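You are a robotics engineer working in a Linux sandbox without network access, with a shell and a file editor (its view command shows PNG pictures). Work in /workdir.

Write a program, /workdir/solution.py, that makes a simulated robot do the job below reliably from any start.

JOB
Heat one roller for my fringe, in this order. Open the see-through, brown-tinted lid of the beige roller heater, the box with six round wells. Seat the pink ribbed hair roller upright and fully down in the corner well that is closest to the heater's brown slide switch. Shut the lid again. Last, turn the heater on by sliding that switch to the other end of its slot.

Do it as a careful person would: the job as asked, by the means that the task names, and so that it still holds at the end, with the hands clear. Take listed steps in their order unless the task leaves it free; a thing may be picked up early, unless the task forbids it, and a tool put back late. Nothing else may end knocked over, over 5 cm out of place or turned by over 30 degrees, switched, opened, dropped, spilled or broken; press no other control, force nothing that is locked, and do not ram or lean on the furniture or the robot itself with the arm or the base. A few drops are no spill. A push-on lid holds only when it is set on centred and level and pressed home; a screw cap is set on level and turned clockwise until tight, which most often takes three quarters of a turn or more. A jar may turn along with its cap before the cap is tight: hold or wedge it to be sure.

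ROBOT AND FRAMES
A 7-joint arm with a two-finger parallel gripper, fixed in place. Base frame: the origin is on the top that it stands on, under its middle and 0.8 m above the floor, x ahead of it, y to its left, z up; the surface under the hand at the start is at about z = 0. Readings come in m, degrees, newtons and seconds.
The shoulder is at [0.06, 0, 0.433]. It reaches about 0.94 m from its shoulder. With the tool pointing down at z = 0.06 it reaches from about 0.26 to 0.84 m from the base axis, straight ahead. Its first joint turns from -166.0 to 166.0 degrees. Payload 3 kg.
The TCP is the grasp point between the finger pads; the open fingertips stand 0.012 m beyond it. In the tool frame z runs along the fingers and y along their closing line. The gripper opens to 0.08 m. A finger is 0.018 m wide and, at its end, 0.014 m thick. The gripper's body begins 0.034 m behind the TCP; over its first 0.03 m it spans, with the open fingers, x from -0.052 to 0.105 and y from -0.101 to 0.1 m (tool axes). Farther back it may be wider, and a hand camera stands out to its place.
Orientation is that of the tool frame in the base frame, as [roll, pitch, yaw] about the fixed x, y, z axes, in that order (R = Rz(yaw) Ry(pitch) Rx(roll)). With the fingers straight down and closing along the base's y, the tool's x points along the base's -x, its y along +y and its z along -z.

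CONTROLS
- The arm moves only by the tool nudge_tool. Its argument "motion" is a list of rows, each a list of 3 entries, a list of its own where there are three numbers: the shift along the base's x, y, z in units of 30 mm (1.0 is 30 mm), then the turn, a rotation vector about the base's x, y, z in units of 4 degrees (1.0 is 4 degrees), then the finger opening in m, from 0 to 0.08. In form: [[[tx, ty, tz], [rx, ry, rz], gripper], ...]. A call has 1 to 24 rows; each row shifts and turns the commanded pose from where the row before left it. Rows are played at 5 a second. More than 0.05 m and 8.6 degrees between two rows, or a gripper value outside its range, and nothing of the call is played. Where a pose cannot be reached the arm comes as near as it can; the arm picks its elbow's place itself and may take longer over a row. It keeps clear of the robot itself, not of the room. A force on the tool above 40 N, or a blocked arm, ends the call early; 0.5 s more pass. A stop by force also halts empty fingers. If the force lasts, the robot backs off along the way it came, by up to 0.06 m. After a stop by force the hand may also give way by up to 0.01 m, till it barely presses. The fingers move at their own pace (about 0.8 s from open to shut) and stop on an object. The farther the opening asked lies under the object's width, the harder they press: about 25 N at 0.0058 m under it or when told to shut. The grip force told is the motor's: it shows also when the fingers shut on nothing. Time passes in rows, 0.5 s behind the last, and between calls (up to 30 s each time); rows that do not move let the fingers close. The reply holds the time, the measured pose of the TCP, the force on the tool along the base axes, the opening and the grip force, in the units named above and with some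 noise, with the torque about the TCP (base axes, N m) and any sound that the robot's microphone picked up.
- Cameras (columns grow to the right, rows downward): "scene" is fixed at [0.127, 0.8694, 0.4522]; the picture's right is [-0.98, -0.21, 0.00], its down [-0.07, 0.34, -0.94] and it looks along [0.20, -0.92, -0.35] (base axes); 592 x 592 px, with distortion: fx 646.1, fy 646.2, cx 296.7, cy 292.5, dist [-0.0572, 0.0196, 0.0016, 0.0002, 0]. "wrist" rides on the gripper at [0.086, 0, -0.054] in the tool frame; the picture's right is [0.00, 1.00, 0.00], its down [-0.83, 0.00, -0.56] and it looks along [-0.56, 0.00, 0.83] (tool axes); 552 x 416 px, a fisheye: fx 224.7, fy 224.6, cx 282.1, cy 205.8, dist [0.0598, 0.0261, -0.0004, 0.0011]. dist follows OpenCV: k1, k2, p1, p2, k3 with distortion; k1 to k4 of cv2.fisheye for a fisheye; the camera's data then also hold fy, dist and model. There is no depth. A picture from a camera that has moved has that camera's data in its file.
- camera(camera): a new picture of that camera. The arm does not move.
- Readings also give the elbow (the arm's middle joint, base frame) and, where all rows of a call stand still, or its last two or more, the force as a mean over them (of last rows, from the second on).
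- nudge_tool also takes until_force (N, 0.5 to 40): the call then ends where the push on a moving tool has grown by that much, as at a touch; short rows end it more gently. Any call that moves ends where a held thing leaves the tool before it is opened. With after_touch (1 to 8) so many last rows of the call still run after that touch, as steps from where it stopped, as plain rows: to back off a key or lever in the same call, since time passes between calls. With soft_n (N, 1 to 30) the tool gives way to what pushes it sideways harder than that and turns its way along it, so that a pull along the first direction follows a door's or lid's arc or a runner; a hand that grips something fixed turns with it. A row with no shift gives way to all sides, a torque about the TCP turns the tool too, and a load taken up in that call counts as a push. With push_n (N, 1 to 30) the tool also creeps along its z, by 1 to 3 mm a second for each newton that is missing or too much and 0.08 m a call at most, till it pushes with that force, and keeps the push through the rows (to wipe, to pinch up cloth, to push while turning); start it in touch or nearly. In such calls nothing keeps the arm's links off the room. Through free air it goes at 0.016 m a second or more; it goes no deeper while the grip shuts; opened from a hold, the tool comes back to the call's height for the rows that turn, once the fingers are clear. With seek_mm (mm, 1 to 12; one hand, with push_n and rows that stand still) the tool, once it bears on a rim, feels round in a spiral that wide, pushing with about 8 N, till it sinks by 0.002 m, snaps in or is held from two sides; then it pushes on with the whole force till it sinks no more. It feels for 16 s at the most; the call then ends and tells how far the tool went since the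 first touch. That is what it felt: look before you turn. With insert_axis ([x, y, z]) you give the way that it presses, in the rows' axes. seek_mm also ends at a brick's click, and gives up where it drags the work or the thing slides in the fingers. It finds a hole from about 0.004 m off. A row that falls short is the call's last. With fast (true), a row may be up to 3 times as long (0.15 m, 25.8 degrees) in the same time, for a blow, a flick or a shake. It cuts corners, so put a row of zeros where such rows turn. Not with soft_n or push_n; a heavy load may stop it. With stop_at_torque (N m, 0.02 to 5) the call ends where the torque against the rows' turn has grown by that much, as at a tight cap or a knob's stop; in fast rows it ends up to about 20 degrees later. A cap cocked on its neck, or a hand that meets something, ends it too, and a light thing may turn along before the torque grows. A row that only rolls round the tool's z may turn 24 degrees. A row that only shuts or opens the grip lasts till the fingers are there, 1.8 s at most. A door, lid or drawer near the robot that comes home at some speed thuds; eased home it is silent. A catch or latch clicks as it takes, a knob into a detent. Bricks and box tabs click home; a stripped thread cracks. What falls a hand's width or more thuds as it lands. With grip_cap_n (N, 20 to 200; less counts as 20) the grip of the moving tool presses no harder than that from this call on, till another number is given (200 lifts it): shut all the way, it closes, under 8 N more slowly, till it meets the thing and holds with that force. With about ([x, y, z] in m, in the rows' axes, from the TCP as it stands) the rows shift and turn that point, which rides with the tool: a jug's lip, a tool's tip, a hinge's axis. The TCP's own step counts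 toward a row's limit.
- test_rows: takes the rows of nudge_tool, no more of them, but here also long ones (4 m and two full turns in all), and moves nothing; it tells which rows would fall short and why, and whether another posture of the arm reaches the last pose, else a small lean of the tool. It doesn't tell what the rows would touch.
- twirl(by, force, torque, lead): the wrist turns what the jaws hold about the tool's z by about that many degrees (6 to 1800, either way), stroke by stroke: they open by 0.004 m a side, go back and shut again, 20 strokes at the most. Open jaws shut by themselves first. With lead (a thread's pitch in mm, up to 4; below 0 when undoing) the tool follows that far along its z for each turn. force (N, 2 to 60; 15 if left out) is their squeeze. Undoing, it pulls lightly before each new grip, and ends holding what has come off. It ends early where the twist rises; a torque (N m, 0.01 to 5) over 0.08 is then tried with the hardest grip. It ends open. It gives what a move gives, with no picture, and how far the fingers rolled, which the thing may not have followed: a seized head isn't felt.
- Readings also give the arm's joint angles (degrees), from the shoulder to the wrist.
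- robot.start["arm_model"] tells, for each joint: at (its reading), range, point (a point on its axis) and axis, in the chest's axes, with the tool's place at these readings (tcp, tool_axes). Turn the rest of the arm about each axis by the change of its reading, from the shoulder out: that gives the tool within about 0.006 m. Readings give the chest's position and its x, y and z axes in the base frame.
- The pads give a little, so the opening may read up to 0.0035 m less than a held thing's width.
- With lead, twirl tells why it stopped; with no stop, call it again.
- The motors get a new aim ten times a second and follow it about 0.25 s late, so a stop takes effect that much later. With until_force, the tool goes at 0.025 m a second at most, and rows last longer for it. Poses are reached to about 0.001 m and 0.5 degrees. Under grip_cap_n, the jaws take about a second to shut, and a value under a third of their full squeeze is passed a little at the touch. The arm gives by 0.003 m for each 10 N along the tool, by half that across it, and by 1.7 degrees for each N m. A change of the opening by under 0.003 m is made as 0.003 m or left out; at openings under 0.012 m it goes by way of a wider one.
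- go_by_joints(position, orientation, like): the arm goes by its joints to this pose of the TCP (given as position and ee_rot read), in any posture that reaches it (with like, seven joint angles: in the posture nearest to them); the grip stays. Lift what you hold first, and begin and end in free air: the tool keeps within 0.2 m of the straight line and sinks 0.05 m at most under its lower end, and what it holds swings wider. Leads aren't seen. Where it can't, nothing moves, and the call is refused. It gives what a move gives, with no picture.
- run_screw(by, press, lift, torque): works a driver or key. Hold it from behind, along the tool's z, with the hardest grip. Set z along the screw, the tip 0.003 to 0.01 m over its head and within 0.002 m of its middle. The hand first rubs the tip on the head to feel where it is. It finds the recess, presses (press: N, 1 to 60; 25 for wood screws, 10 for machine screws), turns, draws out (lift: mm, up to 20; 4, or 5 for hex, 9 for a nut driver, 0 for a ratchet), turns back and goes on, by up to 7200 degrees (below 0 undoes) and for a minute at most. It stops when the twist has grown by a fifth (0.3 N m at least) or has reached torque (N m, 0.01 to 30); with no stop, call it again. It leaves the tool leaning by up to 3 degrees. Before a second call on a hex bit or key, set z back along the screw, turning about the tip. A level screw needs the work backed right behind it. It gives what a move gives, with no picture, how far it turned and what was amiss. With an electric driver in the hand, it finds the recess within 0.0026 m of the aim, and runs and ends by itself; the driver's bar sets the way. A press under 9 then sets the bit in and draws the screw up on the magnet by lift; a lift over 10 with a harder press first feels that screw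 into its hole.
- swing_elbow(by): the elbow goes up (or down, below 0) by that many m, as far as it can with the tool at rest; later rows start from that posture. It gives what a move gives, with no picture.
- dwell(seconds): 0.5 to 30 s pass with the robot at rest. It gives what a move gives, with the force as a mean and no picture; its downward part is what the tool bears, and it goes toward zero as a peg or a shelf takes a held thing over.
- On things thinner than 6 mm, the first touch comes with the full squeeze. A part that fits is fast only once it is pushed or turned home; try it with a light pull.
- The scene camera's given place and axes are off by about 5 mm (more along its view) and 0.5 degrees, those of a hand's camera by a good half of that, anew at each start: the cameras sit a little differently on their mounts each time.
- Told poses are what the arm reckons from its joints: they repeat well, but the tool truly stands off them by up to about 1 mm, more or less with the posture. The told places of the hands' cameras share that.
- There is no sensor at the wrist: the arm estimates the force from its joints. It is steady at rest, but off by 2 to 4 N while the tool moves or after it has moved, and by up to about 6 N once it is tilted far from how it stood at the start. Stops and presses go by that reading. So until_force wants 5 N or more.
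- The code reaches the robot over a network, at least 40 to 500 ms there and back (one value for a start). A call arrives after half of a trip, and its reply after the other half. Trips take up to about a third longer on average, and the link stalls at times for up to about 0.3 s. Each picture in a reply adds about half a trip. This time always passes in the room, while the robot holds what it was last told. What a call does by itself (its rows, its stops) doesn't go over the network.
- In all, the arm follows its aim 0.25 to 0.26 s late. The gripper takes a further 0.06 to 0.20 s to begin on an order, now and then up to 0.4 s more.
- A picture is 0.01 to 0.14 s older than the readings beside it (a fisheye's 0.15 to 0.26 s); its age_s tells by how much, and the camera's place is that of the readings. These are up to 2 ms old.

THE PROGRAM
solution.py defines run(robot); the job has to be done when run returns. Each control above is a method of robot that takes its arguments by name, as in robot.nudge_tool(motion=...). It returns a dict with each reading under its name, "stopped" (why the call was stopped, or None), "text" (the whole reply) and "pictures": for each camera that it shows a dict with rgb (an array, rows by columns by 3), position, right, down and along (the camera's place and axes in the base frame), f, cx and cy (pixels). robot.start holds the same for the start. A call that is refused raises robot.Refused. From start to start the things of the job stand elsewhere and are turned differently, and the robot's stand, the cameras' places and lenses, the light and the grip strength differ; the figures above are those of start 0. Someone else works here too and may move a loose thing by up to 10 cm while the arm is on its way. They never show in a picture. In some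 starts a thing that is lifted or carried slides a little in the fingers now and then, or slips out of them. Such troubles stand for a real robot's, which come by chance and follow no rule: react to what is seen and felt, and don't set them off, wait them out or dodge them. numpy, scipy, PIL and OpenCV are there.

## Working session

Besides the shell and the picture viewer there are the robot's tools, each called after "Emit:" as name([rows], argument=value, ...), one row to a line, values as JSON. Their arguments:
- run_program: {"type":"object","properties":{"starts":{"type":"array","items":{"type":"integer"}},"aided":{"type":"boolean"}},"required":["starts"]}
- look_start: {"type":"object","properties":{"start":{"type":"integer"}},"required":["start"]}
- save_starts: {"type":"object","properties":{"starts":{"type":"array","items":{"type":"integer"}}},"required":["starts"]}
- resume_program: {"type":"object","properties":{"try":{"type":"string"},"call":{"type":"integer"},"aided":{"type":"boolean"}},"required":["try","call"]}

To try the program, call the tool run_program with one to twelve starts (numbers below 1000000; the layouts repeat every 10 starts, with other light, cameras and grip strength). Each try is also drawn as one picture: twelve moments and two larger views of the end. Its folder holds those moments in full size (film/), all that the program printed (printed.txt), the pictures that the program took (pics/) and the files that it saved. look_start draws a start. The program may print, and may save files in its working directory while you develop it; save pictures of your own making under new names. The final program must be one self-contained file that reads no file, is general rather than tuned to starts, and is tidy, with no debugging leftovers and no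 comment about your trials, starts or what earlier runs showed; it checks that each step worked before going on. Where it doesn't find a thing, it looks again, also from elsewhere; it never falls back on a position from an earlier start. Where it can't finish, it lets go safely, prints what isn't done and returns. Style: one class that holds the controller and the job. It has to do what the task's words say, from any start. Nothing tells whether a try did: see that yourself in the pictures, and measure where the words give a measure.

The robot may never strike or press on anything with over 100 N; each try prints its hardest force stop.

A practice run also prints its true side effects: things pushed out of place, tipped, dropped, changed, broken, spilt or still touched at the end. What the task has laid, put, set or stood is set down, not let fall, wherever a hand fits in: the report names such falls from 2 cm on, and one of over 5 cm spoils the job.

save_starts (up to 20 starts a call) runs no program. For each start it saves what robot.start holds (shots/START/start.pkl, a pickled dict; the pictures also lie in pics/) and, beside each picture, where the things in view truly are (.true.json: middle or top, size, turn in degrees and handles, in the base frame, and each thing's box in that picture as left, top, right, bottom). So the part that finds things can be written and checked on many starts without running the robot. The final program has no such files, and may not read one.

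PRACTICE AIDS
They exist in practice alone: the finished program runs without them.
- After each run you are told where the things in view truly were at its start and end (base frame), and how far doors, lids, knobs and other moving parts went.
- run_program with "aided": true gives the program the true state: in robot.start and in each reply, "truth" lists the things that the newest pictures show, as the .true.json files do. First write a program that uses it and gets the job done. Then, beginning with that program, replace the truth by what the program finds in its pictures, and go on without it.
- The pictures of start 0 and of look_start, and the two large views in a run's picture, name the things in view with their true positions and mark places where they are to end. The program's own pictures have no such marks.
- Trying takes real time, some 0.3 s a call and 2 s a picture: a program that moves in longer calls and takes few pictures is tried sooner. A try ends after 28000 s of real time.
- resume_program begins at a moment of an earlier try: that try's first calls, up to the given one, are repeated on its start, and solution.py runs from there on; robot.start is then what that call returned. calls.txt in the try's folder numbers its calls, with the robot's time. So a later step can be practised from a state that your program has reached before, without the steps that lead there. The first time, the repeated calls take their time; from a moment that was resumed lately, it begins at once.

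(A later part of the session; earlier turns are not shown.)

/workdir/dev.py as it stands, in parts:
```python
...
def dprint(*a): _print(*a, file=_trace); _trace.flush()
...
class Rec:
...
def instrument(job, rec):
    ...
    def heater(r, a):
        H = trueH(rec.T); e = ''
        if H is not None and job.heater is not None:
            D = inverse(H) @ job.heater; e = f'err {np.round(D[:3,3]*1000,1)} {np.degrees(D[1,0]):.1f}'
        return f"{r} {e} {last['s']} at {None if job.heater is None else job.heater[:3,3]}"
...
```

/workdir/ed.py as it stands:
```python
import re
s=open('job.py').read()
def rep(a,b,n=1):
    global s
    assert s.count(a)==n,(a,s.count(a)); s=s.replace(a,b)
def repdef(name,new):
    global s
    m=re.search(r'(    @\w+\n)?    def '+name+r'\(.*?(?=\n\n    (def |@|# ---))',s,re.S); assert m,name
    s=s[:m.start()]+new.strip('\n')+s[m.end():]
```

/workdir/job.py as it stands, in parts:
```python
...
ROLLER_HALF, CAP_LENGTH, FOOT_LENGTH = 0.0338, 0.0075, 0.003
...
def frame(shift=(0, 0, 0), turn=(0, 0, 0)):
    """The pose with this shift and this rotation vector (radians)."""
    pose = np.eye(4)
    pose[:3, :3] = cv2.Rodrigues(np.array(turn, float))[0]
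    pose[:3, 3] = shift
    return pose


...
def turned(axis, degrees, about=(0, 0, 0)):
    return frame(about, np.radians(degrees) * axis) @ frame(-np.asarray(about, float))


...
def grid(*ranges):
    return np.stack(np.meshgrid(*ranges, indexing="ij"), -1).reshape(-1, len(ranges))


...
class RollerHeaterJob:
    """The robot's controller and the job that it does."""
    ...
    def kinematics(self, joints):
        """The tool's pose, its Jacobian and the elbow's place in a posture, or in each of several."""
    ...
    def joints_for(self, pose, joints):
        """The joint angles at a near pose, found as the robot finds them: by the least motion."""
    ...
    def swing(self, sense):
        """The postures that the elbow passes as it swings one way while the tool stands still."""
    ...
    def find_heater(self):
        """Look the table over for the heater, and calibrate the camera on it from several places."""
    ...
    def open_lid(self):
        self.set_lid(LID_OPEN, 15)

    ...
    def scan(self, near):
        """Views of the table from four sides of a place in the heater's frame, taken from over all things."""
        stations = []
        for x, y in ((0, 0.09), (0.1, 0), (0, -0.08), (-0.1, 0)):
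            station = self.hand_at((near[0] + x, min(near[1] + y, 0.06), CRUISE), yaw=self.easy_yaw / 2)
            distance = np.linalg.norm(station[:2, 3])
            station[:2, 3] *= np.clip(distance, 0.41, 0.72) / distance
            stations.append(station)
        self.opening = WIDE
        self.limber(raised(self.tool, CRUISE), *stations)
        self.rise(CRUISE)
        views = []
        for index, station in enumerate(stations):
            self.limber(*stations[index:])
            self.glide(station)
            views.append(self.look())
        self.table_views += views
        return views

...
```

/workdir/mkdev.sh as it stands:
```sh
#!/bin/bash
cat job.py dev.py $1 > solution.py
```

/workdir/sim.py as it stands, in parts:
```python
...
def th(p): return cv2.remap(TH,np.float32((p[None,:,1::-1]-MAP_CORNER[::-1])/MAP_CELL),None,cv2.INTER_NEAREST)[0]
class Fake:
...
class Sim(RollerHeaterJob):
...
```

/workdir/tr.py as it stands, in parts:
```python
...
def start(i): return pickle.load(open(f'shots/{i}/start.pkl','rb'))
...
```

View /workdir/runs/016_start108/film.png

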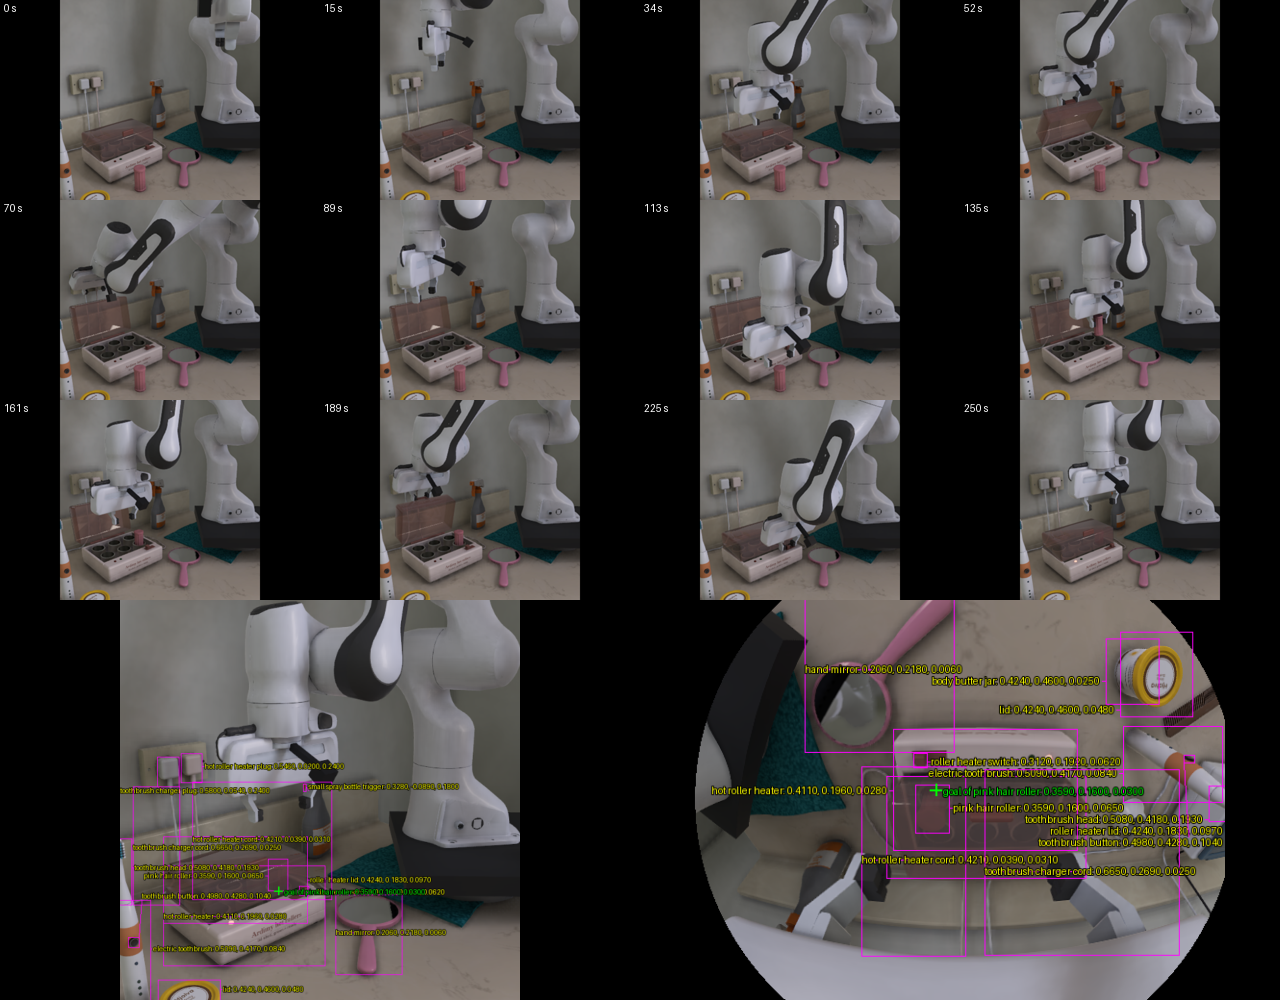

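```bash
cd /workdir && cat sim.py
```

```text
"""offline kinematic simulator: python sim.py FIRST LAST [v]"""
import sys,glob,pickle,os,re,time
os.environ['OMP_NUM_THREADS']=os.environ['OPENBLAS_NUM_THREADS']='1'
from job import *
np.set_printoptions(precision=3,suppress=True,linewidth=200)
if not os.path.exists('starts.pkl'):
    S={}
    for d in sorted(glob.glob('runs/0*')):
        try: L=pickle.load(open(d+'/log.pkl','rb'))
        except Exception: continue
        tr=[{t['name']:t for t in l[2].get('truth') or []} for l in L if isinstance(l[2],dict)]
        h=[t['hot roller heater'] for t in tr if 'hot roller heater' in t]; r=[t['pink hair roller'] for t in tr if 'pink hair roller' in t]
        if h and r and 'arm_model' in L[0][2] and 'pictures' in L[0][2] and 'wrist' in L[0][2]['pictures']:
            st=dict(L[0][2]); st['pictures']={k:{a:b for a,b in p.items() if a!='rgb'} for k,p in st['pictures'].items()}
            S[int(d.split('start')[1])]=(st,h[0]['centre'],r[0]['centre'])
    pickle.dump(S,open('starts.pkl','wb'))
S=pickle.load(open('starts.pkl','rb'))
def true_heights():
    c=grid(MAP_CORNER[0]+np.arange(MAP_CELLS)*MAP_CELL,MAP_CORNER[1]+np.arange(MAP_CELLS)*MAP_CELL); h=np.zeros(len(c))
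    for x,y,r,z in ((-.225,-.089,.02,.233),(-.195,-.177,.038,.055),(.15,-.13,.045,.012),(.1,-.18,.015,.012),(.08,-.21,.015,.012),(.29,.153,.04,.2),(-.42,-.02,.08,.1)): h[np.hypot(c[:,0]-x,c[:,1]-y)<r]=z
    x,y=np.abs(c[:,0]),c[:,1]
    h[(x<.105)&(y>-.0875)]=.056; h[np.hypot(c[:,0]-.054,y+.067)<.009]=.065; h[(x<.105)&(y>.086)]=.2; h[y>.245]=.5
    return np.float32(h).reshape(MAP_CELLS,MAP_CELLS)
TH=true_heights()
def th(p): return cv2.remap(TH,np.float32((p[None,:,1::-1]-MAP_CORNER[::-1])/MAP_CELL),None,cv2.INTER_NEAREST)[0]
class Fake:
    class Refused(Exception): pass
    def __init__(s,seed,verbose):
        s.rng=np.random.default_rng(seed); s.key=sorted(S)[seed%len(S)]; s.start,h,r=S[s.key]; s.v=verbose
        s.H=frame((*h[:2],0))@turned(Z,-135); s.roller=frame((*r[:2],ROLLER_HALF)); s.held=None
        s.q=np.array(s.start['joint angles'],float); s.w=0.08; s.lid=0; s.knob=0; s.pinch=None; s.ev=[]; s.n=0; s.room=99; s.drops=s.rng.choice([0,1,1,1,2]); s.until=s.rng.uniform(0.02,0.36); s.picks=0; s.swings=0; s.sig=1
    def reply(s,stopped=None,**k):
        p=s.pose; s.n+=1
        if s.v: print(s.n,place(inverse(s.H),p[:3,3]),round(s.j.yaw_of(p)) if s.j.heater is not None else '',round(slant(p[:3,2])),round(s.w,3),np.round(s.q).astype(int),stopped or '',k or '',round(np.linalg.svd(s.j.kinematics(s.q)[1])[1][-1],3),round(s.sig,3))
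        return {'position':p[:3,3],'ee_rot':Rotation.from_matrix(p[:3,:3]).as_euler('xyz',degrees=True),'joint angles':s.q.copy(),'gripper_width':s.w,'force':np.zeros(3),'stopped':stopped,**k}
    def ik(s,pose,q):
        r=s.j.joint_range; q2=s.j.joints_for(pose,s.j.joints_for(pose,q))
        return q2,min((q2-r[:,0]).min(),(r[:,1]-q2).min())
    def steps(s,motion):
        p=s.pose
        for t,r,g in motion:
            n=frame(turn=np.radians(4*np.array(r)))@p; n[:3,3]=p[:3,3]+0.03*np.array(t)
            yield between(p,[n],0.03,7),g; p=n
    def test_rows(s,motion):
        q=s.q
        for way,_ in s.steps(motion):
            for p in way:
                q,m=s.ik(p,q)
                if m<0: return {'would fall short':1}
        return {}
    def fall(s):
        c=place(inverse(s.H),s.roller[:3,3]); s.held=None; s.w=0
        for _ in range(1000):
            xy=c[:2]+s.rng.normal(0,0.06,2); yaw=s.rng.uniform(0,360); up=s.rng.random()<0.15
            R=frame((*xy,0))@turned(Z,yaw)@turned(X,0 if up else -90); pts=place(R,grid((-.016,0,.016),(-.016,0,.016),(-.034,-.017,0,.017,.034))); h=th(pts)
            if xy[0]>0.1 and xy[1]>-0.09 and not os.environ.get('SIDE'): continue
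            if h.max()==0 or (h.min()>0.05 and h.max()<0.06 and xy[1]<0.03 and not up): break
        s.roller=s.H@frame((0,0,h.max()+(ROLLER_HALF if up else ROLLER_RADIUS)))@R; s.ev.append(f'fall({xy[0]:.2f},{xy[1]:.2f},{h.max():.2f},{"up" if up else round(yaw)})')
        if s.v: print(s.ev[-1])
    def jaws(s,g):
        if g==0 and s.w>0 and s.held is None and s.pinch is None:
            rel=inverse(s.pose)@s.roller; t=place(inverse(s.H),s.pose[:3,3])
            if np.linalg.norm(t-place(turned(X,-s.lid,HINGE),TAB_HOLD))<0.012: s.pinch='tab'; s.w=0.04
            elif np.linalg.norm(rel[:3,3])<0.03: s.held=rel; s.w=2*ROLLER_HALF if abs(rel[1,2])>0.9 else 2*ROLLER_RADIUS; s.picks+=1; s.ev.append(f'pick{round(slant(rel[:3,2]))}{"e" if s.w>.05 else ""}@{round(s.j.yaw_of(s.pose))}')
            elif np.linalg.norm(t[:2]-(0.054+s.knob,-0.067))<0.01: s.pinch='knob'; s.w=0.0115
            else: s.w=0
        elif g>0:
            if s.held is not None:
                c=place(inverse(s.H),s.roller[:3,3]); low=c[2]-(ROLLER_HALF if slant(s.roller[:3,2])<45 else ROLLER_RADIUS)-(0.03 if np.hypot(c[0]-.0616,c[1]+.0127)<.005 else th(c[None])[0])
                if low>0.01: s.ev.append(f'!DROPPED{low:.2f}')
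                s.roller=frame(-low*Z)@s.roller
            if s.pinch=='tab': s.lid=100 if s.pose[2,3]>0.16 else 0
            if s.pinch=='knob': s.knob=0.018
            s.held=s.pinch=None; s.w=g
    def nudge_tool(s,motion,until_force=None,**k):
        for way,g in list(s.steps(motion)):
            s.jaws(g); p=way[-1]; q,m=s.ik(p,s.q); s.room=min(s.room,m)
            if m<0: s.ev.append(f'!LIMIT{s.n}'); return s.reply(short=1)
            pts=place(inverse(s.H)@p,hand_underside(s.w)); dip=(th(pts)-pts[:,2]).max()
            if dip>0.003 and s.lid>50 and s.pinch is None and p[2,3]<s.pose[2,3]+1e-4 and not (p[2,3]>0.16 and pts[:,1].max()>0.08):
                s.ev.append('touch' if until_force else f'!HIT{s.n}')
                if until_force: return s.reply('touch')
            d=np.linalg.norm(p[:3,3]-s.pose[:3,3]); s.q,s.pose=q,p; s.sig=min(s.sig,np.linalg.svd(s.j.kinematics(q)[1])[1][-1])
            if s.held is not None:
                s.roller=p@s.held; s.until-=d
                if s.until<0 and s.drops: s.drops-=1; s.until=s.rng.uniform(0.02,0.6); s.fall(); return s.reply('left')
        return s.reply()
    def go_by_joints(s,position,orientation,like):
        q=np.array(like)
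        if s.j.kinematics(q)[2][0]<-0.05: s.ev.append('refused'); raise s.Refused('no')
        s.q=s.ik(s.pose,q)[0]; s.swings+=1; return s.reply(like=1)
class Sim(RollerHeaterJob):
    def look(s,camera='wrist'): return SimpleNamespace()
    def calibrate_on_pads(s,v): pass
    def spot_lid(s,v): return [s.robot.H[:3,3]+(*s.robot.rng.normal(0,0.02,2),0)]
    def match_ledge(s,v,spot): return s.robot.H
    def fit_heater(s,v,guess,calibrate=False): s.heater=s.robot.H; return True
    def measure_lid(s,v): return s.robot.lid
    def measure_knob(s,v): return s.robot.knob
    def locate_roller(s,v,near): return s.robot.roller.copy()
    def fit_roller(s,v,guess,spread): return s.robot.roller.copy(),0.9
    def roller_in_hand(s,v,e): return s.robot.held
    def mask_out(s,*a): pass
    def pixels(s,*a): pass
    def map_heights(s,r): s.heights=cv2.dilate(TH,np.ones((3,3)))
def one(seed,v=False):
    import io,contextlib
    r=Fake(seed,v); j=Sim(r); r.j=j; r.pose=j.tool; t=time.time(); out=io.StringIO()
    with contextlib.redirect_stdout(sys.stdout if v else out): j.run()
    txt=out.getvalue(); ev=[e for i,e in enumerate(r.ev) if i==0 or e[:4]!=r.ev[i-1][:4] or e[0]=='p']
    bad=not txt.startswith('Done') or any(e[0]=='!' for e in ev)
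    return bad,f"{seed} start{r.key} calls {r.n} swings {r.swings} room {r.room:.0f} {' '.join(ev[:14])} {'' if txt.startswith('Done') else txt[:100].replace(chr(10),' ')+('...OK' if 'Done:' in txt else '...FAIL')} {time.time()-t:.0f}s",r.room,r.picks,r.sig,r.swings
if __name__=='__main__':
    a,b=int(sys.argv[1]),int(sys.argv[2])
    if len(sys.argv)>3 and sys.argv[3]=='v': print(one(a,True)[1]); sys.exit()
    from multiprocessing import Pool
    res=Pool(2).map(one,range(a,b),1)
    for bad,l,*_ in res:
        if bad or len(sys.argv)>3: print('BAD' if bad else '   ',l)
    print('bad',sum(r[0] for r in res),'of',len(res),'room pct',np.percentile([r[2] for r in res],[0,10,50]),'sig',np.percentile([r[4] for r in res],[0,10,50]),'swings',np.mean([r[5] for r in res]),'picks',np.bincount([r[3] for r in res]))
```

```bash
cd /workdir && python - <<'E'
s=open('sim.py').read()
s=s.replace("""s.picks=0; s.swings=0; s.sig=1
""","""s.picks=0; s.swings=0; s.sig=1
        if os.environ.get('SHIFT'):
            b=np.array([s.rng.uniform(0.36,0.56),s.rng.uniform(-0.25,-0.03),0]); yaw=-135+s.rng.uniform(-1,1)*float(os.environ['SHIFT'])
            s.H=turned(Z,yaw)@frame(-b)
            while True:
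                xy=np.array([s.rng.uniform(-0.25,0.1),s.rng.uniform(-0.33,-0.125)])
                if th(np.c_[xy+grid((-.03,0,.03),(-.03,0,.03)),np.zeros(9)]).max()==0: break
            s.roller=s.H@frame((*xy,ROLLER_HALF)); s.ev.append(f'base({b[0]:.2f},{b[1]:.2f},{yaw:.0f}) roller({xy[0]:.2f},{xy[1]:.2f})')
        if os.environ.get('NODROP'): s.drops=0
""")
open('sim.py','w').write(s)
E
SHIFT=20 NODROP=1 timeout 560 python sim.py 0 160 2>&1 | cut -c1-260 | tail -40
```

```text
BAD 27 start27 calls 36 swings 5 room 11 base(0.38,-0.18,-118) roller(0.03,-0.33) Trouble: the arm has no room for a move. Trouble: the arm has no room for a move. Trouble: the arm h...FAIL 2s
BAD 30 start0 calls 35 swings 4 room 4 base(0.38,-0.12,-124) roller(0.05,-0.26) Trouble: the arm has no room for a move. Trouble: the arm has no room for a move. Trouble: the arm h...FAIL 2s
BAD 35 start5 calls 53 swings 1 room 19 base(0.55,-0.04,-151) roller(-0.25,-0.24) Trouble: the roller is out of the hand's reach. Trouble: the roller is out of the hand's reach. Trou...FAIL 15s
BAD 60 start0 calls 62 swings 9 room -2 base(0.37,-0.03,-120) roller(-0.06,-0.13) pick0@0 !LIMIT50 Trouble: the arm has no room for a move. The hand could not be drawn clear: the arm has no room for ...FAIL 4s
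BAD 64 start4 calls 95 swings 17 room -2 base(0.37,-0.18,-121) roller(-0.03,-0.30) !LIMIT28 pick0@0  4s
BAD 103 start13 calls 42 swings 3 room -0 base(0.40,-0.06,-121) roller(-0.21,-0.27) !LIMIT24 Trouble: the arm does not reach a pose that it needs. The hand could not be drawn clear: the arm doe...FAIL 1s
BAD 106 start16 calls 34 swings 3 room 3 base(0.38,-0.15,-116) roller(-0.20,-0.26) Trouble: the arm has no room for a move. Trouble: the arm has no room for a move. Trouble: the arm h...FAIL 2s
BAD 136 start16 calls 91 swings 17 room -3 base(0.38,-0.17,-122) roller(-0.07,-0.14) !LIMIT27 pick0@0  3s
bad 8 of 160 room pct [-2.916  3.132  9.991] sig [0.02  0.033 0.068] swings 9.21875 picks [  5 155]
```

```bash
cd /workdir && SHIFT=0.01 NODROP=1 timeout 560 python sim.py 200 400 2>&1 | cut -c1-260 | tail -40; SHIFT=20 NODROP=1 python sim.py 30 0 v | cut -c1-200 | head -50
```

```text
BAD 262 start22 calls 54 swings 2 room 21 base(0.54,-0.07,-135) roller(-0.23,-0.26) Trouble: the roller is out of the hand's reach. Trouble: the roller is out of the hand's reach. Trou...FAIL 13s
BAD 288 start18 calls 55 swings 3 room 17 base(0.54,-0.06,-135) roller(-0.21,-0.25) Trouble: the roller is out of the hand's reach. Trouble: the roller is out of the hand's reach. Trou...FAIL 14s
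BAD 306 start6 calls 34 swings 3 room 9 base(0.39,-0.06,-135) roller(0.05,-0.13) Trouble: the arm has no room for a move. Trouble: the arm has no room for a move. Trouble: the arm h...FAIL 1s
BAD 334 start4 calls 71 swings 19 room 8 base(0.37,-0.18,-135) roller(0.10,-0.32) Trouble: the roller is out of the hand's reach. Trouble: the roller is out of the hand's reach. Trou...FAIL 14s
BAD 357 start27 calls 35 swings 4 room 6 base(0.39,-0.03,-135) roller(-0.18,-0.27) Trouble: the arm has no room for a move. Trouble: the arm has no room for a move. Trouble: the arm h...FAIL 2s
BAD 382 start22 calls 54 swings 2 room 20 base(0.52,-0.06,-135) roller(-0.24,-0.30) Trouble: the roller is out of the hand's reach. Trouble: the roller is out of the hand's reach. Trou...FAIL 10s
BAD 385 start25 calls 35 swings 4 room 8 base(0.39,-0.06,-135) roller(0.03,-0.15) Trouble: the arm has no room for a move. Trouble: the arm has no room for a move. Trouble: the arm h...FAIL 1s
bad 7 of 200 room pct [ 1.259  3.286 11.027] sig [0.024 0.037 0.076] swings 8.3 picks [  7 193]
1 [-0.017  0.022  0.33 ]  0 0.08 [ 23 -23  21 158  11  44  34]   0.183 0.183
2 [-0.017  0.022  0.33 ] 34 0 0.08 [ 47 -22  -5 158  -3  44  44]  {'like': 1} 0.199 0.183
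3 [-0.02 -0.1   0.3 ] 0 0 0.08 [ 51 -19  11 161   6  38  90]   0.184 0.183
4 [ 0.   -0.03  0.19] 0 0 0.08 [ 44   0   6 165   0  14  84]   0.141 0.141
5 [ 0.   -0.03  0.19] 0 0 0.08 [133   3 -80 165  11  15  76]  {'like': 1} 0.009 0.141
6 [ 0.   -0.03  0.19] 0 0 0.08 [143  19 -80 161  52  24  47]  {'like': 1} 0.049 0.141
7 [ 0.   -0.03  0.19] 0 0 0.08 [145  27 -81 160  62  31  40]  {'like': 1} 0.069 0.141
8 [ 0.    -0.035  0.167] 0 0 0.062 [135  27 -69 159  67  27  37]   0.071 0.071
9 [ 0.    -0.035  0.151] 0 0 0.062 [128  28 -61 157  72  26  34]   0.079 0.066
10 [ 0.    -0.035  0.127] 0 0 0.062 [122  33 -53 154  80  26  28]   0.096 0.066
11 [ 0.    -0.035  0.127] 0 0 0.04 [122  33 -53 154  80  26  28]   0.096 0.066
12 [ 0.    -0.027  0.14 ] 0 0 0.04 [124  30 -57 156  76  26  30]   0.087 0.066
13 [ 0.    -0.008  0.164] 0 0 0.04 [128  27 -67 158  67  27  33]   0.073 0.066
14 [0.    0.016 0.184] 0 0 0.04 [132  25 -76 159  61  28  34]   0.067 0.066
15 [0.    0.041 0.196] 0 4 0.04 [134  28 -80 159  58  28  35]   0.073 0.066
16 [0.    0.068 0.204] 0 9 0.04 [132  31 -80 158  57  26  34]   0.08 0.066
17 [0.    0.096 0.206] 0 13 0.04 [128  33 -78 158  56  23  33]   0.084 0.066
18 [0.    0.123 0.203] 0 18 0.04 [121  35 -73 156  58  19  30]   0.087 0.066
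19 [0.    0.149 0.194] 0 28 0.04 [115  41 -64 155  62  10  31]   0.086 0.066
20 [0.    0.166 0.185] 0 35 0.04 [111  47 -57 153  65   3  31]   0.079 0.066
21 [-0.     0.177  0.178] 0 41 0.04 [108  51 -53 152  67  -2  33]   0.073 0.066
22 [-0.     0.177  0.178] 0 41 0.062 [108  51 -53 152  67  -2  33]   0.073 0.066
23 [-0.     0.163  0.215] 0 41 0.062 [122  53 -65 156  63   8  37]   0.094 0.066
24 [-0.     0.163  0.225] 0 41 0.062 [125  54 -68 157  61  10  37]   0.099 0.066
25 [0.    0.06  0.255] 0 0 0.062 [ 146   35 -102  158   53   44   32]   0.105 0.066
26 [0.    0.06  0.275] 0 0 0.08 [ 150   38 -107  157   51   49   33]   0.117 0.066
27 [-0.1   -0.09   0.275] 36 0 0.08 [153  32 -91 144  47  47  23]   0.108 0.066
Trouble: the arm has no room for a move.
28 [-0.1   -0.09   0.275] 36 0 0.08 [153  32 -91 144  47  47  23]   0.108 0.066
29 [-0.1   -0.09   0.315] 36 0 0.08 [ 160   34 -101  143   44   54   25]   0.122 0.066
30 [-0.1   -0.09   0.275] 36 0 0.08 [153  32 -91 144  46  47  24]   0.107 0.066
Trouble: the arm has no room for a move.
31 [-0.1   -0.09   0.275] 36 0 0.08 [153  32 -91 144  46  47  24]   0.107 0.066
32 [-0.1   -0.09   0.315] 36 0 0.08 [ 160   34 -101  143   43   53   25]   0.121 0.066
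33 [-0.1   -0.09   0.275] 36 0 0.08 [153  31 -91 144  45  47  24]   0.105 0.066
Trouble: the arm has no room for a move.
34 [-0.1   -0.09   0.275] 36 0 0.08 [153  31 -91 144  45  47  24]   0.105 0.066
35 [-0.1   -0.09   0.315] 36 0 0.08 [ 160   34 -101  143   43   53   25]   0.12 0.066
Not done: seat the roller, shut the lid, switch the heater on, check the lid and withdraw.
30 start0 calls 35 swings 4 room 4 base(0.38,-0.12,-124) roller(0.05,-0.26) ...FAIL 2s
```

```bash
cd /workdir && cat > t12.py <<'E'
import os
os.environ['SHIFT']='20'; os.environ['NODROP']='1'
from sim import *
r=Fake(30,False); j=Sim(r); r.j=j; r.pose=j.tool
j.find_heater(); j.open_lid()
try: j.scan((-0.1,-0.18))
except RuntimeError as e: print(e)
print(j.joints, j.kinematics(j.joints)[2])
for sense in (1,-1):
    joints=j.joints; pose,jac,elbow=j.kinematics(joints); heading=np.linalg.svd(jac)[2][-1]*sense
    for k in range(40):
        free=np.linalg.svd(jac)[2][-1]; heading=free*np.sign(free@heading)
        joints=j.joints_for(pose,joints+8*heading); _,jac,elbow=j.kinematics(joints)
        if k%2==0: print(sense,k,np.round(joints),elbow)
        if np.any(joints<j.joint_range[:,0]) or np.any(joints>j.joint_range[:,1]): break
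    print(len(j.swing(sense)))
print(j.joint_range)
E
python t12.py
```

```text
the arm has no room for a move
[152.848  32.198 -91.114 144.097  46.555  47.195  23.345] [-0.051  0.15   0.701]
1 0 [153.  28. -91. 145.  42.  44.  27.] [-0.033  0.139  0.714]
1 2 [155.  19. -93. 146.  31.  40.  34.] [0.004 0.117 0.732]
1 4 [158.  12. -97. 147.  21.  37.  41.] [0.037 0.098 0.744]
1 6 [ 164.    7. -104.  147.   12.   35.   48.] [0.063 0.082 0.749]
6
-1 0 [152.  37. -91. 144.  51.  50.  20.] [-0.069  0.16   0.687]
-1 2 [152.  47. -91. 142.  60.  58.  15.] [-0.103  0.181  0.65 ]
-1 4 [151.  58. -92. 142.  67.  66.  11.] [-0.132  0.2    0.606]
-1 6 [150.  68. -94. 141.  73.  76.   8.] [-0.153  0.216  0.554]
-1 8 [149.  79. -95. 140.  79.  85.   6.] [-0.164  0.229  0.499]
-1 10 [148.  90. -97. 140.  85.  95.   5.] [-0.165  0.237  0.441]
-1 12 [ 146.  101. -100.  140.   90.  105.    5.] [-0.155  0.241  0.384]
0
[[-164.  164.]
 [ -99.   99.]
 [-164.  164.]
 [   6.  174.]
 [-164.  164.]
 [ -33.  179.]
 [-209.  119.]]
```

```bash
cd /workdir && cat > p1.py <<'E'
exec(open('ed.py').read())
rep('''((0, 0.09), (0.1, 0), (0, -0.08), (-0.1, 0))''','''((0, 0.09), (-0.1, 0), (0.1, 0), (0, -0.08))''')
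open('job.py','w').write(s)
E
python p1.py; SHIFT=0.01 NODROP=1 timeout 280 python sim.py 200 400 2>&1 | cut -c1-220 | tail -20; SHIFT=20 NODROP=1 timeout 280 python sim.py 0 160 2>&1 | cut -c1-220 | tail -20
```

```text
(no output)
```

```bash
cd /workdir && pkill -f sim.py; (SHIFT=0.01 NODROP=1 python sim.py 200 400 > s1.txt 2>&1; SHIFT=20 NODROP=1 python sim.py 0 160 > s2.txt 2>&1; python sim.py 0 200 > s3.txt 2>&1; cut -c1-220 s1.txt s2.txt s3.txt)
```

```text
Still running in the background as job /tmp/bash_jobs.1000/3b0cee83c924 (pid 5128).
```

```bash
cd /workdir; cat /tmp/bash_jobs.1000/3b0cee83c924/rc 2>/dev/null; ps aux | grep sim.py | grep -v grep | cut -c1-150; cut -c1-220 s1.txt s2.txt s3.txt
```

```text
0
BAD 262 start22 calls 54 swings 2 room 21 base(0.54,-0.07,-135) roller(-0.23,-0.26) Trouble: the roller is out of the hand's reach. Trouble: the roller is out of the hand's reach. Trou...FAIL 11s
BAD 275 start5 calls 60 swings 8 room 11 base(0.37,-0.24,-135) roller(0.03,-0.24) Trouble: the roller is out of the hand's reach. Trouble: the roller is out of the hand's reach. Trou...FAIL 13s
BAD 288 start18 calls 55 swings 3 room 17 base(0.54,-0.06,-135) roller(-0.21,-0.25) Trouble: the roller is out of the hand's reach. Trouble: the roller is out of the hand's reach. Trou...FAIL 11s
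BAD 334 start4 calls 62 swings 10 room 8 base(0.37,-0.18,-135) roller(0.10,-0.32) Trouble: the roller is out of the hand's reach. Trouble: the roller is out of the hand's reach. Trou...FAIL 12s
BAD 382 start22 calls 54 swings 2 room 20 base(0.52,-0.06,-135) roller(-0.24,-0.30) Trouble: the roller is out of the hand's reach. Trouble: the roller is out of the hand's reach. Trou...FAIL 11s
bad 5 of 200 room pct [ 1.452  3.402 11.088] sig [0.021 0.035 0.075] swings 8.55 picks [  5 195]
BAD 35 start5 calls 53 swings 1 room 19 base(0.55,-0.04,-151) roller(-0.25,-0.24) Trouble: the roller is out of the hand's reach. Trouble: the roller is out of the hand's reach. Trou...FAIL 20s
BAD 60 start0 calls 62 swings 9 room -2 base(0.37,-0.03,-120) roller(-0.06,-0.13) pick0@0 !LIMIT50 Trouble: the arm has no room for a move. The hand could not be drawn clear: the arm has no room for ...FAIL 4s
BAD 103 start13 calls 42 swings 3 room -0 base(0.40,-0.06,-121) roller(-0.21,-0.27) !LIMIT24 Trouble: the arm does not reach a pose that it needs. The hand could not be drawn clear: the arm doe...FAIL 1s
bad 3 of 160 room pct [-2.055  2.871  9.787] sig [0.022 0.031 0.066] swings 9.51875 picks [  2 158]
BAD 7 start7 calls 351 swings 55 room 11 pick0@0 fall(-0.03,-0.22,0.00,356) pick45@-4 fall(-0.15,-0.14,0.00,227) touch !HIT132 touch !HIT145 touch !HIT154 touch !HIT157 touch !HIT174 Trouble: the roller could not be seat
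BAD 90 start0 calls 328 swings 51 room 10 pick0@0 fall(0.02,0.03,0.06,309) !HIT59 touch !HIT69 touch !HIT78 touch !HIT86 touch !HIT94 touch !HIT105 touch Trouble: the roller could not be seated. Trouble: the roller could
BAD 109 start19 calls 113 swings 19 room 6 pick0@0 fall(0.07,-0.04,0.06,181) pick45@181 !HIT60  7s
BAD 139 start19 calls 131 swings 21 room 8 pick0@0 fall(0.04,-0.14,0.00,347) touch !HIT59 pick90@167 !HIT60 pick45@30  9s
BAD 151 start1 calls 128 swings 21 room 8 pick0@0 fall(0.03,-0.14,0.00,326) touch !HIT56 pick90@146 !HIT57 pick45@30  7s
BAD 158 start8 calls 310 swings 35 room 7 pick0@0 fall(-0.13,0.06,0.00,up) touch !HIT71 touch !HIT81 touch !HIT90 touch !HIT109 touch !HIT119 touch !HIT127 Trouble: the roller could not be seated. Trouble: the roller cou
BAD 162 start12 calls 121 swings 14 room 6 pick0@0 fall(0.02,-0.14,0.00,76) touch !HIT54 pick90e@166 !HIT55 pick45@30  8s
bad 7 of 200 room pct [2.8   6.033 7.32 ] sig [0.021 0.024 0.039] swings 17.8 picks [ 0 42 60 75 12 11]
```

```bash
cd /workdir && cp job.py job_v7.py && mkdir -p old && cp job_v6.py old/job.py && cp sim.py starts.pkl old/ && cd old && python - <<'E'
from sim import *
from multiprocessing import Pool
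for r in Pool(2).map(one,[90,109,139,151,158,162],1): print(r[0],r[1][:200])
E
```

```text
True 90 start0 calls 329 swings 52 room 9 pick0@0 fall(0.02,0.03,0.06,309) !HIT58 touch !HIT67 touch !HIT75 touch !HIT84 touch !HIT92 touch !HIT104 touch Trouble: the roller could not be seated. Trouble: t
True 109 start19 calls 113 swings 19 room 6 pick0@0 fall(0.07,-0.04,0.06,181) pick45@181 !HIT60  4s
True 139 start19 calls 130 swings 20 room 8 pick0@0 fall(0.04,-0.14,0.00,347) touch !HIT57 pick90@167 !HIT58 pick45@30  5s
True 151 start1 calls 127 swings 20 room 8 pick0@0 fall(0.03,-0.14,0.00,326) touch !HIT55 pick90@146 !HIT56 pick45@30  5s
True 158 start8 calls 319 swings 44 room 7 pick0@0 fall(-0.13,0.06,0.00,up) touch !HIT72 touch !HIT85 touch !HIT94 touch !HIT113 touch !HIT126 touch !HIT134 Trouble: the roller could not be seated. Trouble
True 162 start12 calls 125 swings 18 room 7 pick0@0 fall(0.02,-0.14,0.00,76) touch !HIT57 pick90e@166 !HIT58 pick45@30  5s
```

```bash
cd /workdir && for d in runs/016_*; do echo $d $(grep -h "^locate_roller" $d/trace.txt | cut -c20-50 | tr '\n' '|'); done; cat drop.py
```

```text
runs/016_start103 ] c [0.3258 0.4488 0.0318] ax [|
runs/016_start104 ] c [0.3649 0.5967 0.0334] ax [|] c [0.3646 0.5965 0.0336] ax [|
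runs/016_start105 ] c [0.3389 0.5695 0.0321] ax [|] c [0.3381 0.5693 0.0323] ax [|
runs/016_start106 ] c [0.3106 0.3573 0.0327] ax [|
runs/016_start107 ] c [0.3352 0.5594 0.0328] ax [|] c [0.3354 0.5594 0.033 ] ax [|
runs/016_start108 ] c [0.3335 0.3427 0.0316] ax [|
runs/016_start109 ] c [0.2965 0.3957 0.0318] ax [|
runs/016_start110 ] c [0.3404 0.3984 0.032 ] ax [|
runs/016_start111 ] c [0.3727 0.3671 0.0321] ax [|
runs/016_start112 ] c [0.2943 0.3826 0.0319] ax [|

# dev only: let the roller fall at a chosen point of the carry, to exercise the recovery
def run(robot):
    rec = Rec(robot); job = RollerHeaterJob(rec); rec.job = job; instrument(job, rec)
    n = [0]; c0 = job.carry
    rng = np.random.default_rng(int(robot.start['pictures']['wrist']['rgb'].sum()))
    when = WHEN[rng.integers(len(WHEN))]
    def carry(*poses, **kw):
        n[0] += 1
        if n[0] == when:
            dprint('DROP at carry', n[0])
            way = between(job.tool, poses[-1:], 0.02); k = max(1, int(len(way) * rng.uniform(0.05, 0.9))); start = job.tool
            job.play(start, way[:k]); job.opening = 0.05
            job.play(job.tool, [frame((*rng.normal(0, 0.012, 2), 0)) @ job.tool] * 2); job.opening = 0; job.play(job.tool, [job.tool] * 2)
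            job.taken_at = None
            return False
        return c0(*poses, **kw)
    job.carry = carry
    try: job.run()
    except Exception: traceback.print_exc(file=__import__('sys').stdout)
    finally: pickle.dump(rec.log, open('log.pkl', 'wb'))
WHEN = [3, 3, 5]
```

```bash
cd /workdir && cat > shove.py <<'E'

# dev only: spoil the believed pose of the heater / roller, as if someone had moved them
def run(robot):
    rec = Rec(robot); job = RollerHeaterJob(rec); rec.job = job; instrument(job, rec)
    rng = np.random.default_rng(int(robot.start['pictures']['wrist']['rgb'].sum()))
    def spoil(name):
        f = getattr(job, name); done = []
        def g(*a, **k):
            if not done:
                done.append(1); ang = rng.uniform(180, 360); d = rng.uniform(0.02, 0.1)
                off = d * np.array([np.cos(np.radians(ang)), np.sin(np.radians(ang)), 0]); yaw = rng.uniform(-8, 8)
                if off[0] < -0.05: off[0] = -0.05
                dprint('SPOIL', name, off, round(yaw)); job.heater = job.heater @ frame(off) @ turned(Z, yaw)
            return f(*a, **k)
        setattr(job, name, g)
    for n in ('open_lid', 'bring_to_well', 'shut_lid', 'switch_on'): spoil(n)
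    p0 = job.pick_roller; first = []
    def pick(roller):
        if not first:
            first.append(1); off = job.heater[:3, :3] @ np.array([rng.uniform(0, 0.04), rng.uniform(-0.04, 0), 0])
            dprint('SPOIL roller', off); roller = frame(off) @ roller
        return p0(roller)
    job.pick_roller = pick
    try: job.run()
    except Exception: traceback.print_exc(file=__import__('sys').stdout)
    finally: pickle.dump(rec.log, open('log.pkl', 'wb'))
E
./mkdev.sh shove.py
```

```text
(no output)
```

Emit:
run_program(starts=[32,34,36,38], aided=true)

```text
start 32: the program ran to its end; ended at 251 s after 167 calls; force stops 0; side effects: none; picture: runs/017_start32/film.png
truly, at the start (base frame, m): roller heater lid middle [0.39, 0.218, 0.097], turned to -0.0 degrees (shut 0.0, open 100.0); pink hair roller middle [0.295, 0.383, 0.035], turned -81.0 degrees; front right roller well top [0.325, 0.196, 0.03], turned -135.0 degrees; roller heater switch middle [0.291, 0.241, 0.062], slid to 0.0 (shut 0.0, open 0.018); toothbrush head middle [0.473, 0.454, 0.193], turned -135.0 degrees; toothbrush button middle [0.463, 0.463, 0.104], slid to -0.0 (shut 0.0, open 0.002); electric toothbrush middle [0.474, 0.453, 0.084], turned -135.0 degrees; lid middle [0.389, 0.495, 0.048], turned -125.0 degrees; toothbrush charger plug middle [0.544, 0.089, 0.24], turned -135.0 degrees; body butter jar middle [0.389, 0.495, 0.025], turned -125.0 degrees; hot roller heater plug middle [0.51, 0.056, 0.24], turned -135.0 degrees; hot roller heater middle [0.376, 0.232, 0.028], turned -135.0 degrees
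truly, at the end (base frame, m): roller heater lid middle [0.388, 0.217, 0.097], turned to -0.0 degrees (shut 0.0, open 100.0); pink hair roller middle [0.323, 0.195, 0.065], turned -82.0 degrees; front right roller well top [0.323, 0.195, 0.03], turned -135.0 degrees; roller heater switch middle [0.276, 0.227, 0.062], slid to 0.018 (shut 0.0, open 0.018); hot roller heater middle [0.375, 0.231, 0.028], turned -135.0 degrees; toothbrush head middle [0.473, 0.454, 0.193], turned -135.0 degrees; hand mirror middle [0.171, 0.253, 0.006], turned -93.0 degrees; toothbrush button middle [0.463, 0.463, 0.104], slid to -0.0 (shut 0.0, open 0.002); hot roller heater cord middle [0.385, 0.074, 0.031]; electric toothbrush middle [0.474, 0.453, 0.084], turned -135.0 degrees; lid middle [0.389, 0.495, 0.048], turned -125.0 degrees; hot roller heater plug middle [0.51, 0.056, 0.24], turned -135.0 degrees; toothbrush charger plug middle [0.544, 0.089, 0.24], turned -135.0 degrees; body butter jar middle [0.389, 0.495, 0.025], turned -125.0 degrees; small spray bottle trigger middle [0.292, -0.053, 0.18], turned to -0.0 degrees (shut 0.0, open 20.0); toothbrush charger cord middle [0.629, 0.304, 0.025]
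truly, parts that move: roller heater lid turns from 0 (shut) to 100 (open) degrees: -0 at the start, -0 to 100 on the way, -0 at the end; roller heater switch slides from 0 (shut) to 18 (open) mm: 0 at the start, 0 to 18 on the way, 18 at the end; toothbrush button slides from 0 (shut) to 2 (open) mm: -0 at the start, -0 to -0 on the way, -0 at the end; small spray bottle trigger turns from 0 (shut) to 20 (open) degrees: -0 at the start, -0 to -0 on the way, -0 at the end; cleaner start key slides from 0 (shut) to 2 (open) mm: -0 at the start, -0 to -0 on the way, -0 at the end; jewelry cleaner lid turns from 0 (shut) to 104 (open) degrees: -0 at the start, -0 to -0 on the way, -0 at the end
Done: the roller is in its well, the lid is shut and the heater is on.

start 34: the program ran to its end; ended at 241 s after 166 calls; force stops 0; side effects: none; picture: runs/017_start34/film.png
truly, at the start (base frame, m): roller heater lid middle [0.425, 0.254, 0.097], turned to -0.0 degrees (shut 0.0, open 100.0); pink hair roller middle [0.366, 0.595, 0.035], turned -99.0 degrees; front right roller well top [0.36, 0.231, 0.03], turned -135.0 degrees; roller heater switch middle [0.326, 0.276, 0.062], slid to 0.0 (shut 0.0, open 0.018); small spray bottle trigger middle [0.328, -0.018, 0.18], turned to -0.0 degrees (shut 0.0, open 20.0); hot roller heater plug middle [0.546, 0.091, 0.24], turned -135.0 degrees; toothbrush charger plug middle [0.58, 0.125, 0.24], turned -135.0 degrees; small spray bottle middle [0.315, -0.046, 0.112], turned -115.0 degrees; hot roller heater cord middle [0.421, 0.11, 0.031]
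truly, at the end (base frame, m): roller heater lid middle [0.426, 0.252, 0.097], turned to -0.0 degrees (shut 0.0, open 100.0); pink hair roller middle [0.359, 0.23, 0.065], turned -98.0 degrees; roller heater switch middle [0.314, 0.262, 0.062], slid to 0.018 (shut 0.0, open 0.018); hot roller heater middle [0.412, 0.266, 0.028], turned -135.0 degrees; toothbrush head middle [0.508, 0.489, 0.193], turned -135.0 degrees; hand mirror middle [0.206, 0.288, 0.006], turned -93.0 degrees; toothbrush button middle [0.498, 0.499, 0.104], slid to -0.0 (shut 0.0, open 0.002); hot roller heater cord middle [0.421, 0.109, 0.031]; electric toothbrush middle [0.509, 0.488, 0.084], turned -135.0 degrees; hot roller heater plug middle [0.546, 0.091, 0.24], turned -135.0 degrees; lid middle [0.424, 0.53, 0.048], turned -125.0 degrees; toothbrush charger plug middle [0.58, 0.125, 0.24], turned -135.0 degrees; body butter jar middle [0.424, 0.53, 0.025], turned -125.0 degrees; toothbrush charger cord middle [0.665, 0.34, 0.025]; small spray bottle middle [0.315, -0.046, 0.112], turned -115.0 degrees; toothbrush charger middle [0.651, 0.424, 0.017], turned -135.0 degrees
truly, parts that move: roller heater lid turns from 0 (shut) to 100 (open) degrees: -0 at the start, -0 to 100 on the way, -0 at the end; roller heater switch slides from 0 (shut) to 18 (open) mm: 0 at the start, 0 to 18 on the way, 18 at the end; small spray bottle trigger turns from 0 (shut) to 20 (open) degrees: -0 at the start, -0 to -0 on the way, -0 at the end; toothbrush button slides from 0 (shut) to 2 (open) mm: -0 at the start, -0 to -0 on the way, -0 at the end; cleaner start key slides from 0 (shut) to 2 (open) mm: -0 at the start, -0 to -0 on the way, -0 at the end; jewelry cleaner lid turns from 0 (shut) to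 104 (open) degrees: -0 at the start, -0 to -0 on the way, -0 at the end; top right drawer slides from 0 (shut) to 410 (open) mm: 0 at the start, 0 to 0 on the way, 0 at the end; wide counter drawer slides from 0 (shut) to 410 (open) mm: 0 at the start, 0 to 0 on the way, 0 at the end
Done: the roller is in its well, the lid is shut and the heater is on.

start 36: the program ran to its end; ended at 250 s after 165 calls; force stops 0; side effects: none; picture: runs/017_start36/film.png
truly, at the start (base frame, m): roller heater lid middle [0.425, 0.183, 0.097], turned to -0.0 degrees (shut 0.0, open 100.0); pink hair roller middle [0.312, 0.357, 0.035], turned -108.0 degrees; front right roller well top [0.36, 0.161, 0.03], turned -135.0 degrees; roller heater switch middle [0.326, 0.206, 0.062], slid to 0.0 (shut 0.0, open 0.018); toothbrush charger plug middle [0.58, 0.054, 0.24], turned -135.0 degrees; hot roller heater plug middle [0.546, 0.02, 0.24], turned -135.0 degrees; toothbrush head middle [0.508, 0.418, 0.193], turned -135.0 degrees; toothbrush button middle [0.498, 0.428, 0.104], slid to -0.0 (shut 0.0, open 0.002); hot roller heater middle [0.412, 0.196, 0.028], turned -135.0 degrees; small spray bottle trigger middle [0.328, -0.089, 0.18], turned to -0.0 degrees (shut 0.0, open 20.0); electric toothbrush middle [0.509, 0.417, 0.084], turned -135.0 degrees; hot roller heater cord middle [0.421, 0.039, 0.031]; lid middle [0.424, 0.46, 0.048], turned -125.0 degrees
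truly, at the end (base frame, m): roller heater lid middle [0.426, 0.182, 0.097], turned to -0.0 degrees (shut 0.0, open 100.0); pink hair roller middle [0.361, 0.16, 0.065], turned -108.0 degrees; front right roller well top [0.36, 0.159, 0.03], turned -135.0 degrees; roller heater switch middle [0.314, 0.191, 0.062], slid to 0.018 (shut 0.0, open 0.018); hot roller heater middle [0.412, 0.195, 0.028], turned -135.0 degrees; toothbrush head middle [0.508, 0.418, 0.193], turned -135.0 degrees; hand mirror middle [0.206, 0.218, 0.006], turned -93.0 degrees; toothbrush button middle [0.498, 0.428, 0.104], slid to -0.0 (shut 0.0, open 0.002); hot roller heater cord middle [0.421, 0.039, 0.031]; electric toothbrush middle [0.509, 0.417, 0.084], turned -135.0 degrees; hot roller heater plug middle [0.546, 0.02, 0.24], turned -135.0 degrees; toothbrush charger plug middle [0.58, 0.054, 0.24], turned -135.0 degrees; lid middle [0.424, 0.46, 0.048], turned -125.0 degrees; body butter jar middle [0.424, 0.46, 0.025], turned -125.0 degrees; toothbrush charger cord middle [0.665, 0.269, 0.025]; small spray bottle middle [0.315, -0.117, 0.112], turned -115.0 degrees
truly, parts that move: roller heater lid turns from 0 (shut) to 100 (open) degrees: -0 at the start, -0 to 100 on the way, -0 at the end; roller heater switch slides from 0 (shut) to 18 (open) mm: 0 at the start, 0 to 18 on the way, 18 at the end; toothbrush button slides from 0 (shut) to 2 (open) mm: -0 at the start, -0 to -0 on the way, -0 at the end; small spray bottle trigger turns from 0 (shut) to 20 (open) degrees: -0 at the start, -0 to -0 on the way, -0 at the end; cleaner start key slides from 0 (shut) to 2 (open) mm: -0 at the start, -0 to -0 on the way, -0 at the end; jewelry cleaner lid turns from 0 (shut)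 to 104 (open) degrees: -0 at the start, -0 to -0 on the way, -0 at the end; top right drawer slides from 0 (shut) to 410 (open) mm: 0 at the start, 0 to 0 on the way, 0 at the end
Done: the roller is in its well, the lid is shut and the heater is on.

start 38: the program ran to its end; ended at 257 s after 177 calls; force stops 0; side effects: none; picture: runs/017_start38/film.png
truly, at the start (base frame, m): roller heater lid middle [0.425, 0.183, 0.097], turned to -0.0 degrees (shut 0.0, open 100.0); pink hair roller middle [0.334, 0.342, 0.035], turned -51.0 degrees; roller heater switch middle [0.326, 0.206, 0.062], slid to 0.0 (shut 0.0, open 0.018); hot roller heater plug middle [0.546, 0.02, 0.24], turned -135.0 degrees; toothbrush charger plug middle [0.58, 0.054, 0.24], turned -135.0 degrees; small spray bottle trigger middle [0.328, -0.089, 0.18], turned to -0.0 degrees (shut 0.0, open 20.0); hot roller heater cord middle [0.421, 0.039, 0.031]; toothbrush head middle [0.508, 0.418, 0.193], turned -135.0 degrees; hot roller heater middle [0.412, 0.196, 0.028], turned -135.0 degrees; small spray bottle middle [0.315, -0.117, 0.112], turned -115.0 degrees; toothbrush button middle [0.498, 0.428, 0.104], slid to -0.0 (shut 0.0, open 0.002); toothbrush charger cord middle [0.665, 0.269, 0.025]; electric toothbrush middle [0.509, 0.417, 0.084], turned -135.0 degrees
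truly, at the end (base frame, m): roller heater lid middle [0.424, 0.181, 0.097], turned to -0.0 degrees (shut 0.0, open 100.0); pink hair roller middle [0.359, 0.159, 0.065], turned -52.0 degrees; front right roller well top [0.358, 0.16, 0.03], turned -136.0 degrees; roller heater switch middle [0.312, 0.193, 0.062], slid to 0.018 (shut 0.0, open 0.018); hot roller heater middle [0.411, 0.195, 0.028], turned -136.0 degrees; toothbrush head middle [0.508, 0.418, 0.193], turned -135.0 degrees; hand mirror middle [0.206, 0.218, 0.006], turned -93.0 degrees; toothbrush button middle [0.498, 0.428, 0.104], slid to -0.0 (shut 0.0, open 0.002); hot roller heater cord middle [0.42, 0.039, 0.031]; electric toothbrush middle [0.509, 0.417, 0.084], turned -135.0 degrees; lid middle [0.424, 0.46, 0.048], turned -125.0 degrees; hot roller heater plug middle [0.546, 0.02, 0.24], turned -135.0 degrees; toothbrush charger plug middle [0.58, 0.054, 0.24], turned -135.0 degrees; body butter jar middle [0.424, 0.46, 0.025], turned -125.0 degrees; toothbrush charger cord middle [0.665, 0.269, 0.025]; small spray bottle middle [0.315, -0.117, 0.112], turned -115.0 degrees
truly, parts that move: roller heater lid turns from 0 (shut) to 100 (open) degrees: -0 at the start, -0 to 100 on the way, -0 at the end; roller heater switch slides from 0 (shut) to 18 (open) mm: 0 at the start, 0 to 18 on the way, 18 at the end; small spray bottle trigger turns from 0 (shut) to 20 (open) degrees: -0 at the start, -0 to -0 on the way, -0 at the end; toothbrush button slides from 0 (shut) to 2 (open) mm: -0 at the start, -0 to -0 on the way, -0 at the end; cleaner start key slides from 0 (shut) to 2 (open) mm: -0 at the start, -0 to -0 on the way, -0 at the end; jewelry cleaner lid turns from 0 (shut) to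 104 (open) degrees: -0 at the start, -0 to -0 on the way, -0 at the end
Done: the roller is in its well, the lid is shut and the heater is on.
```

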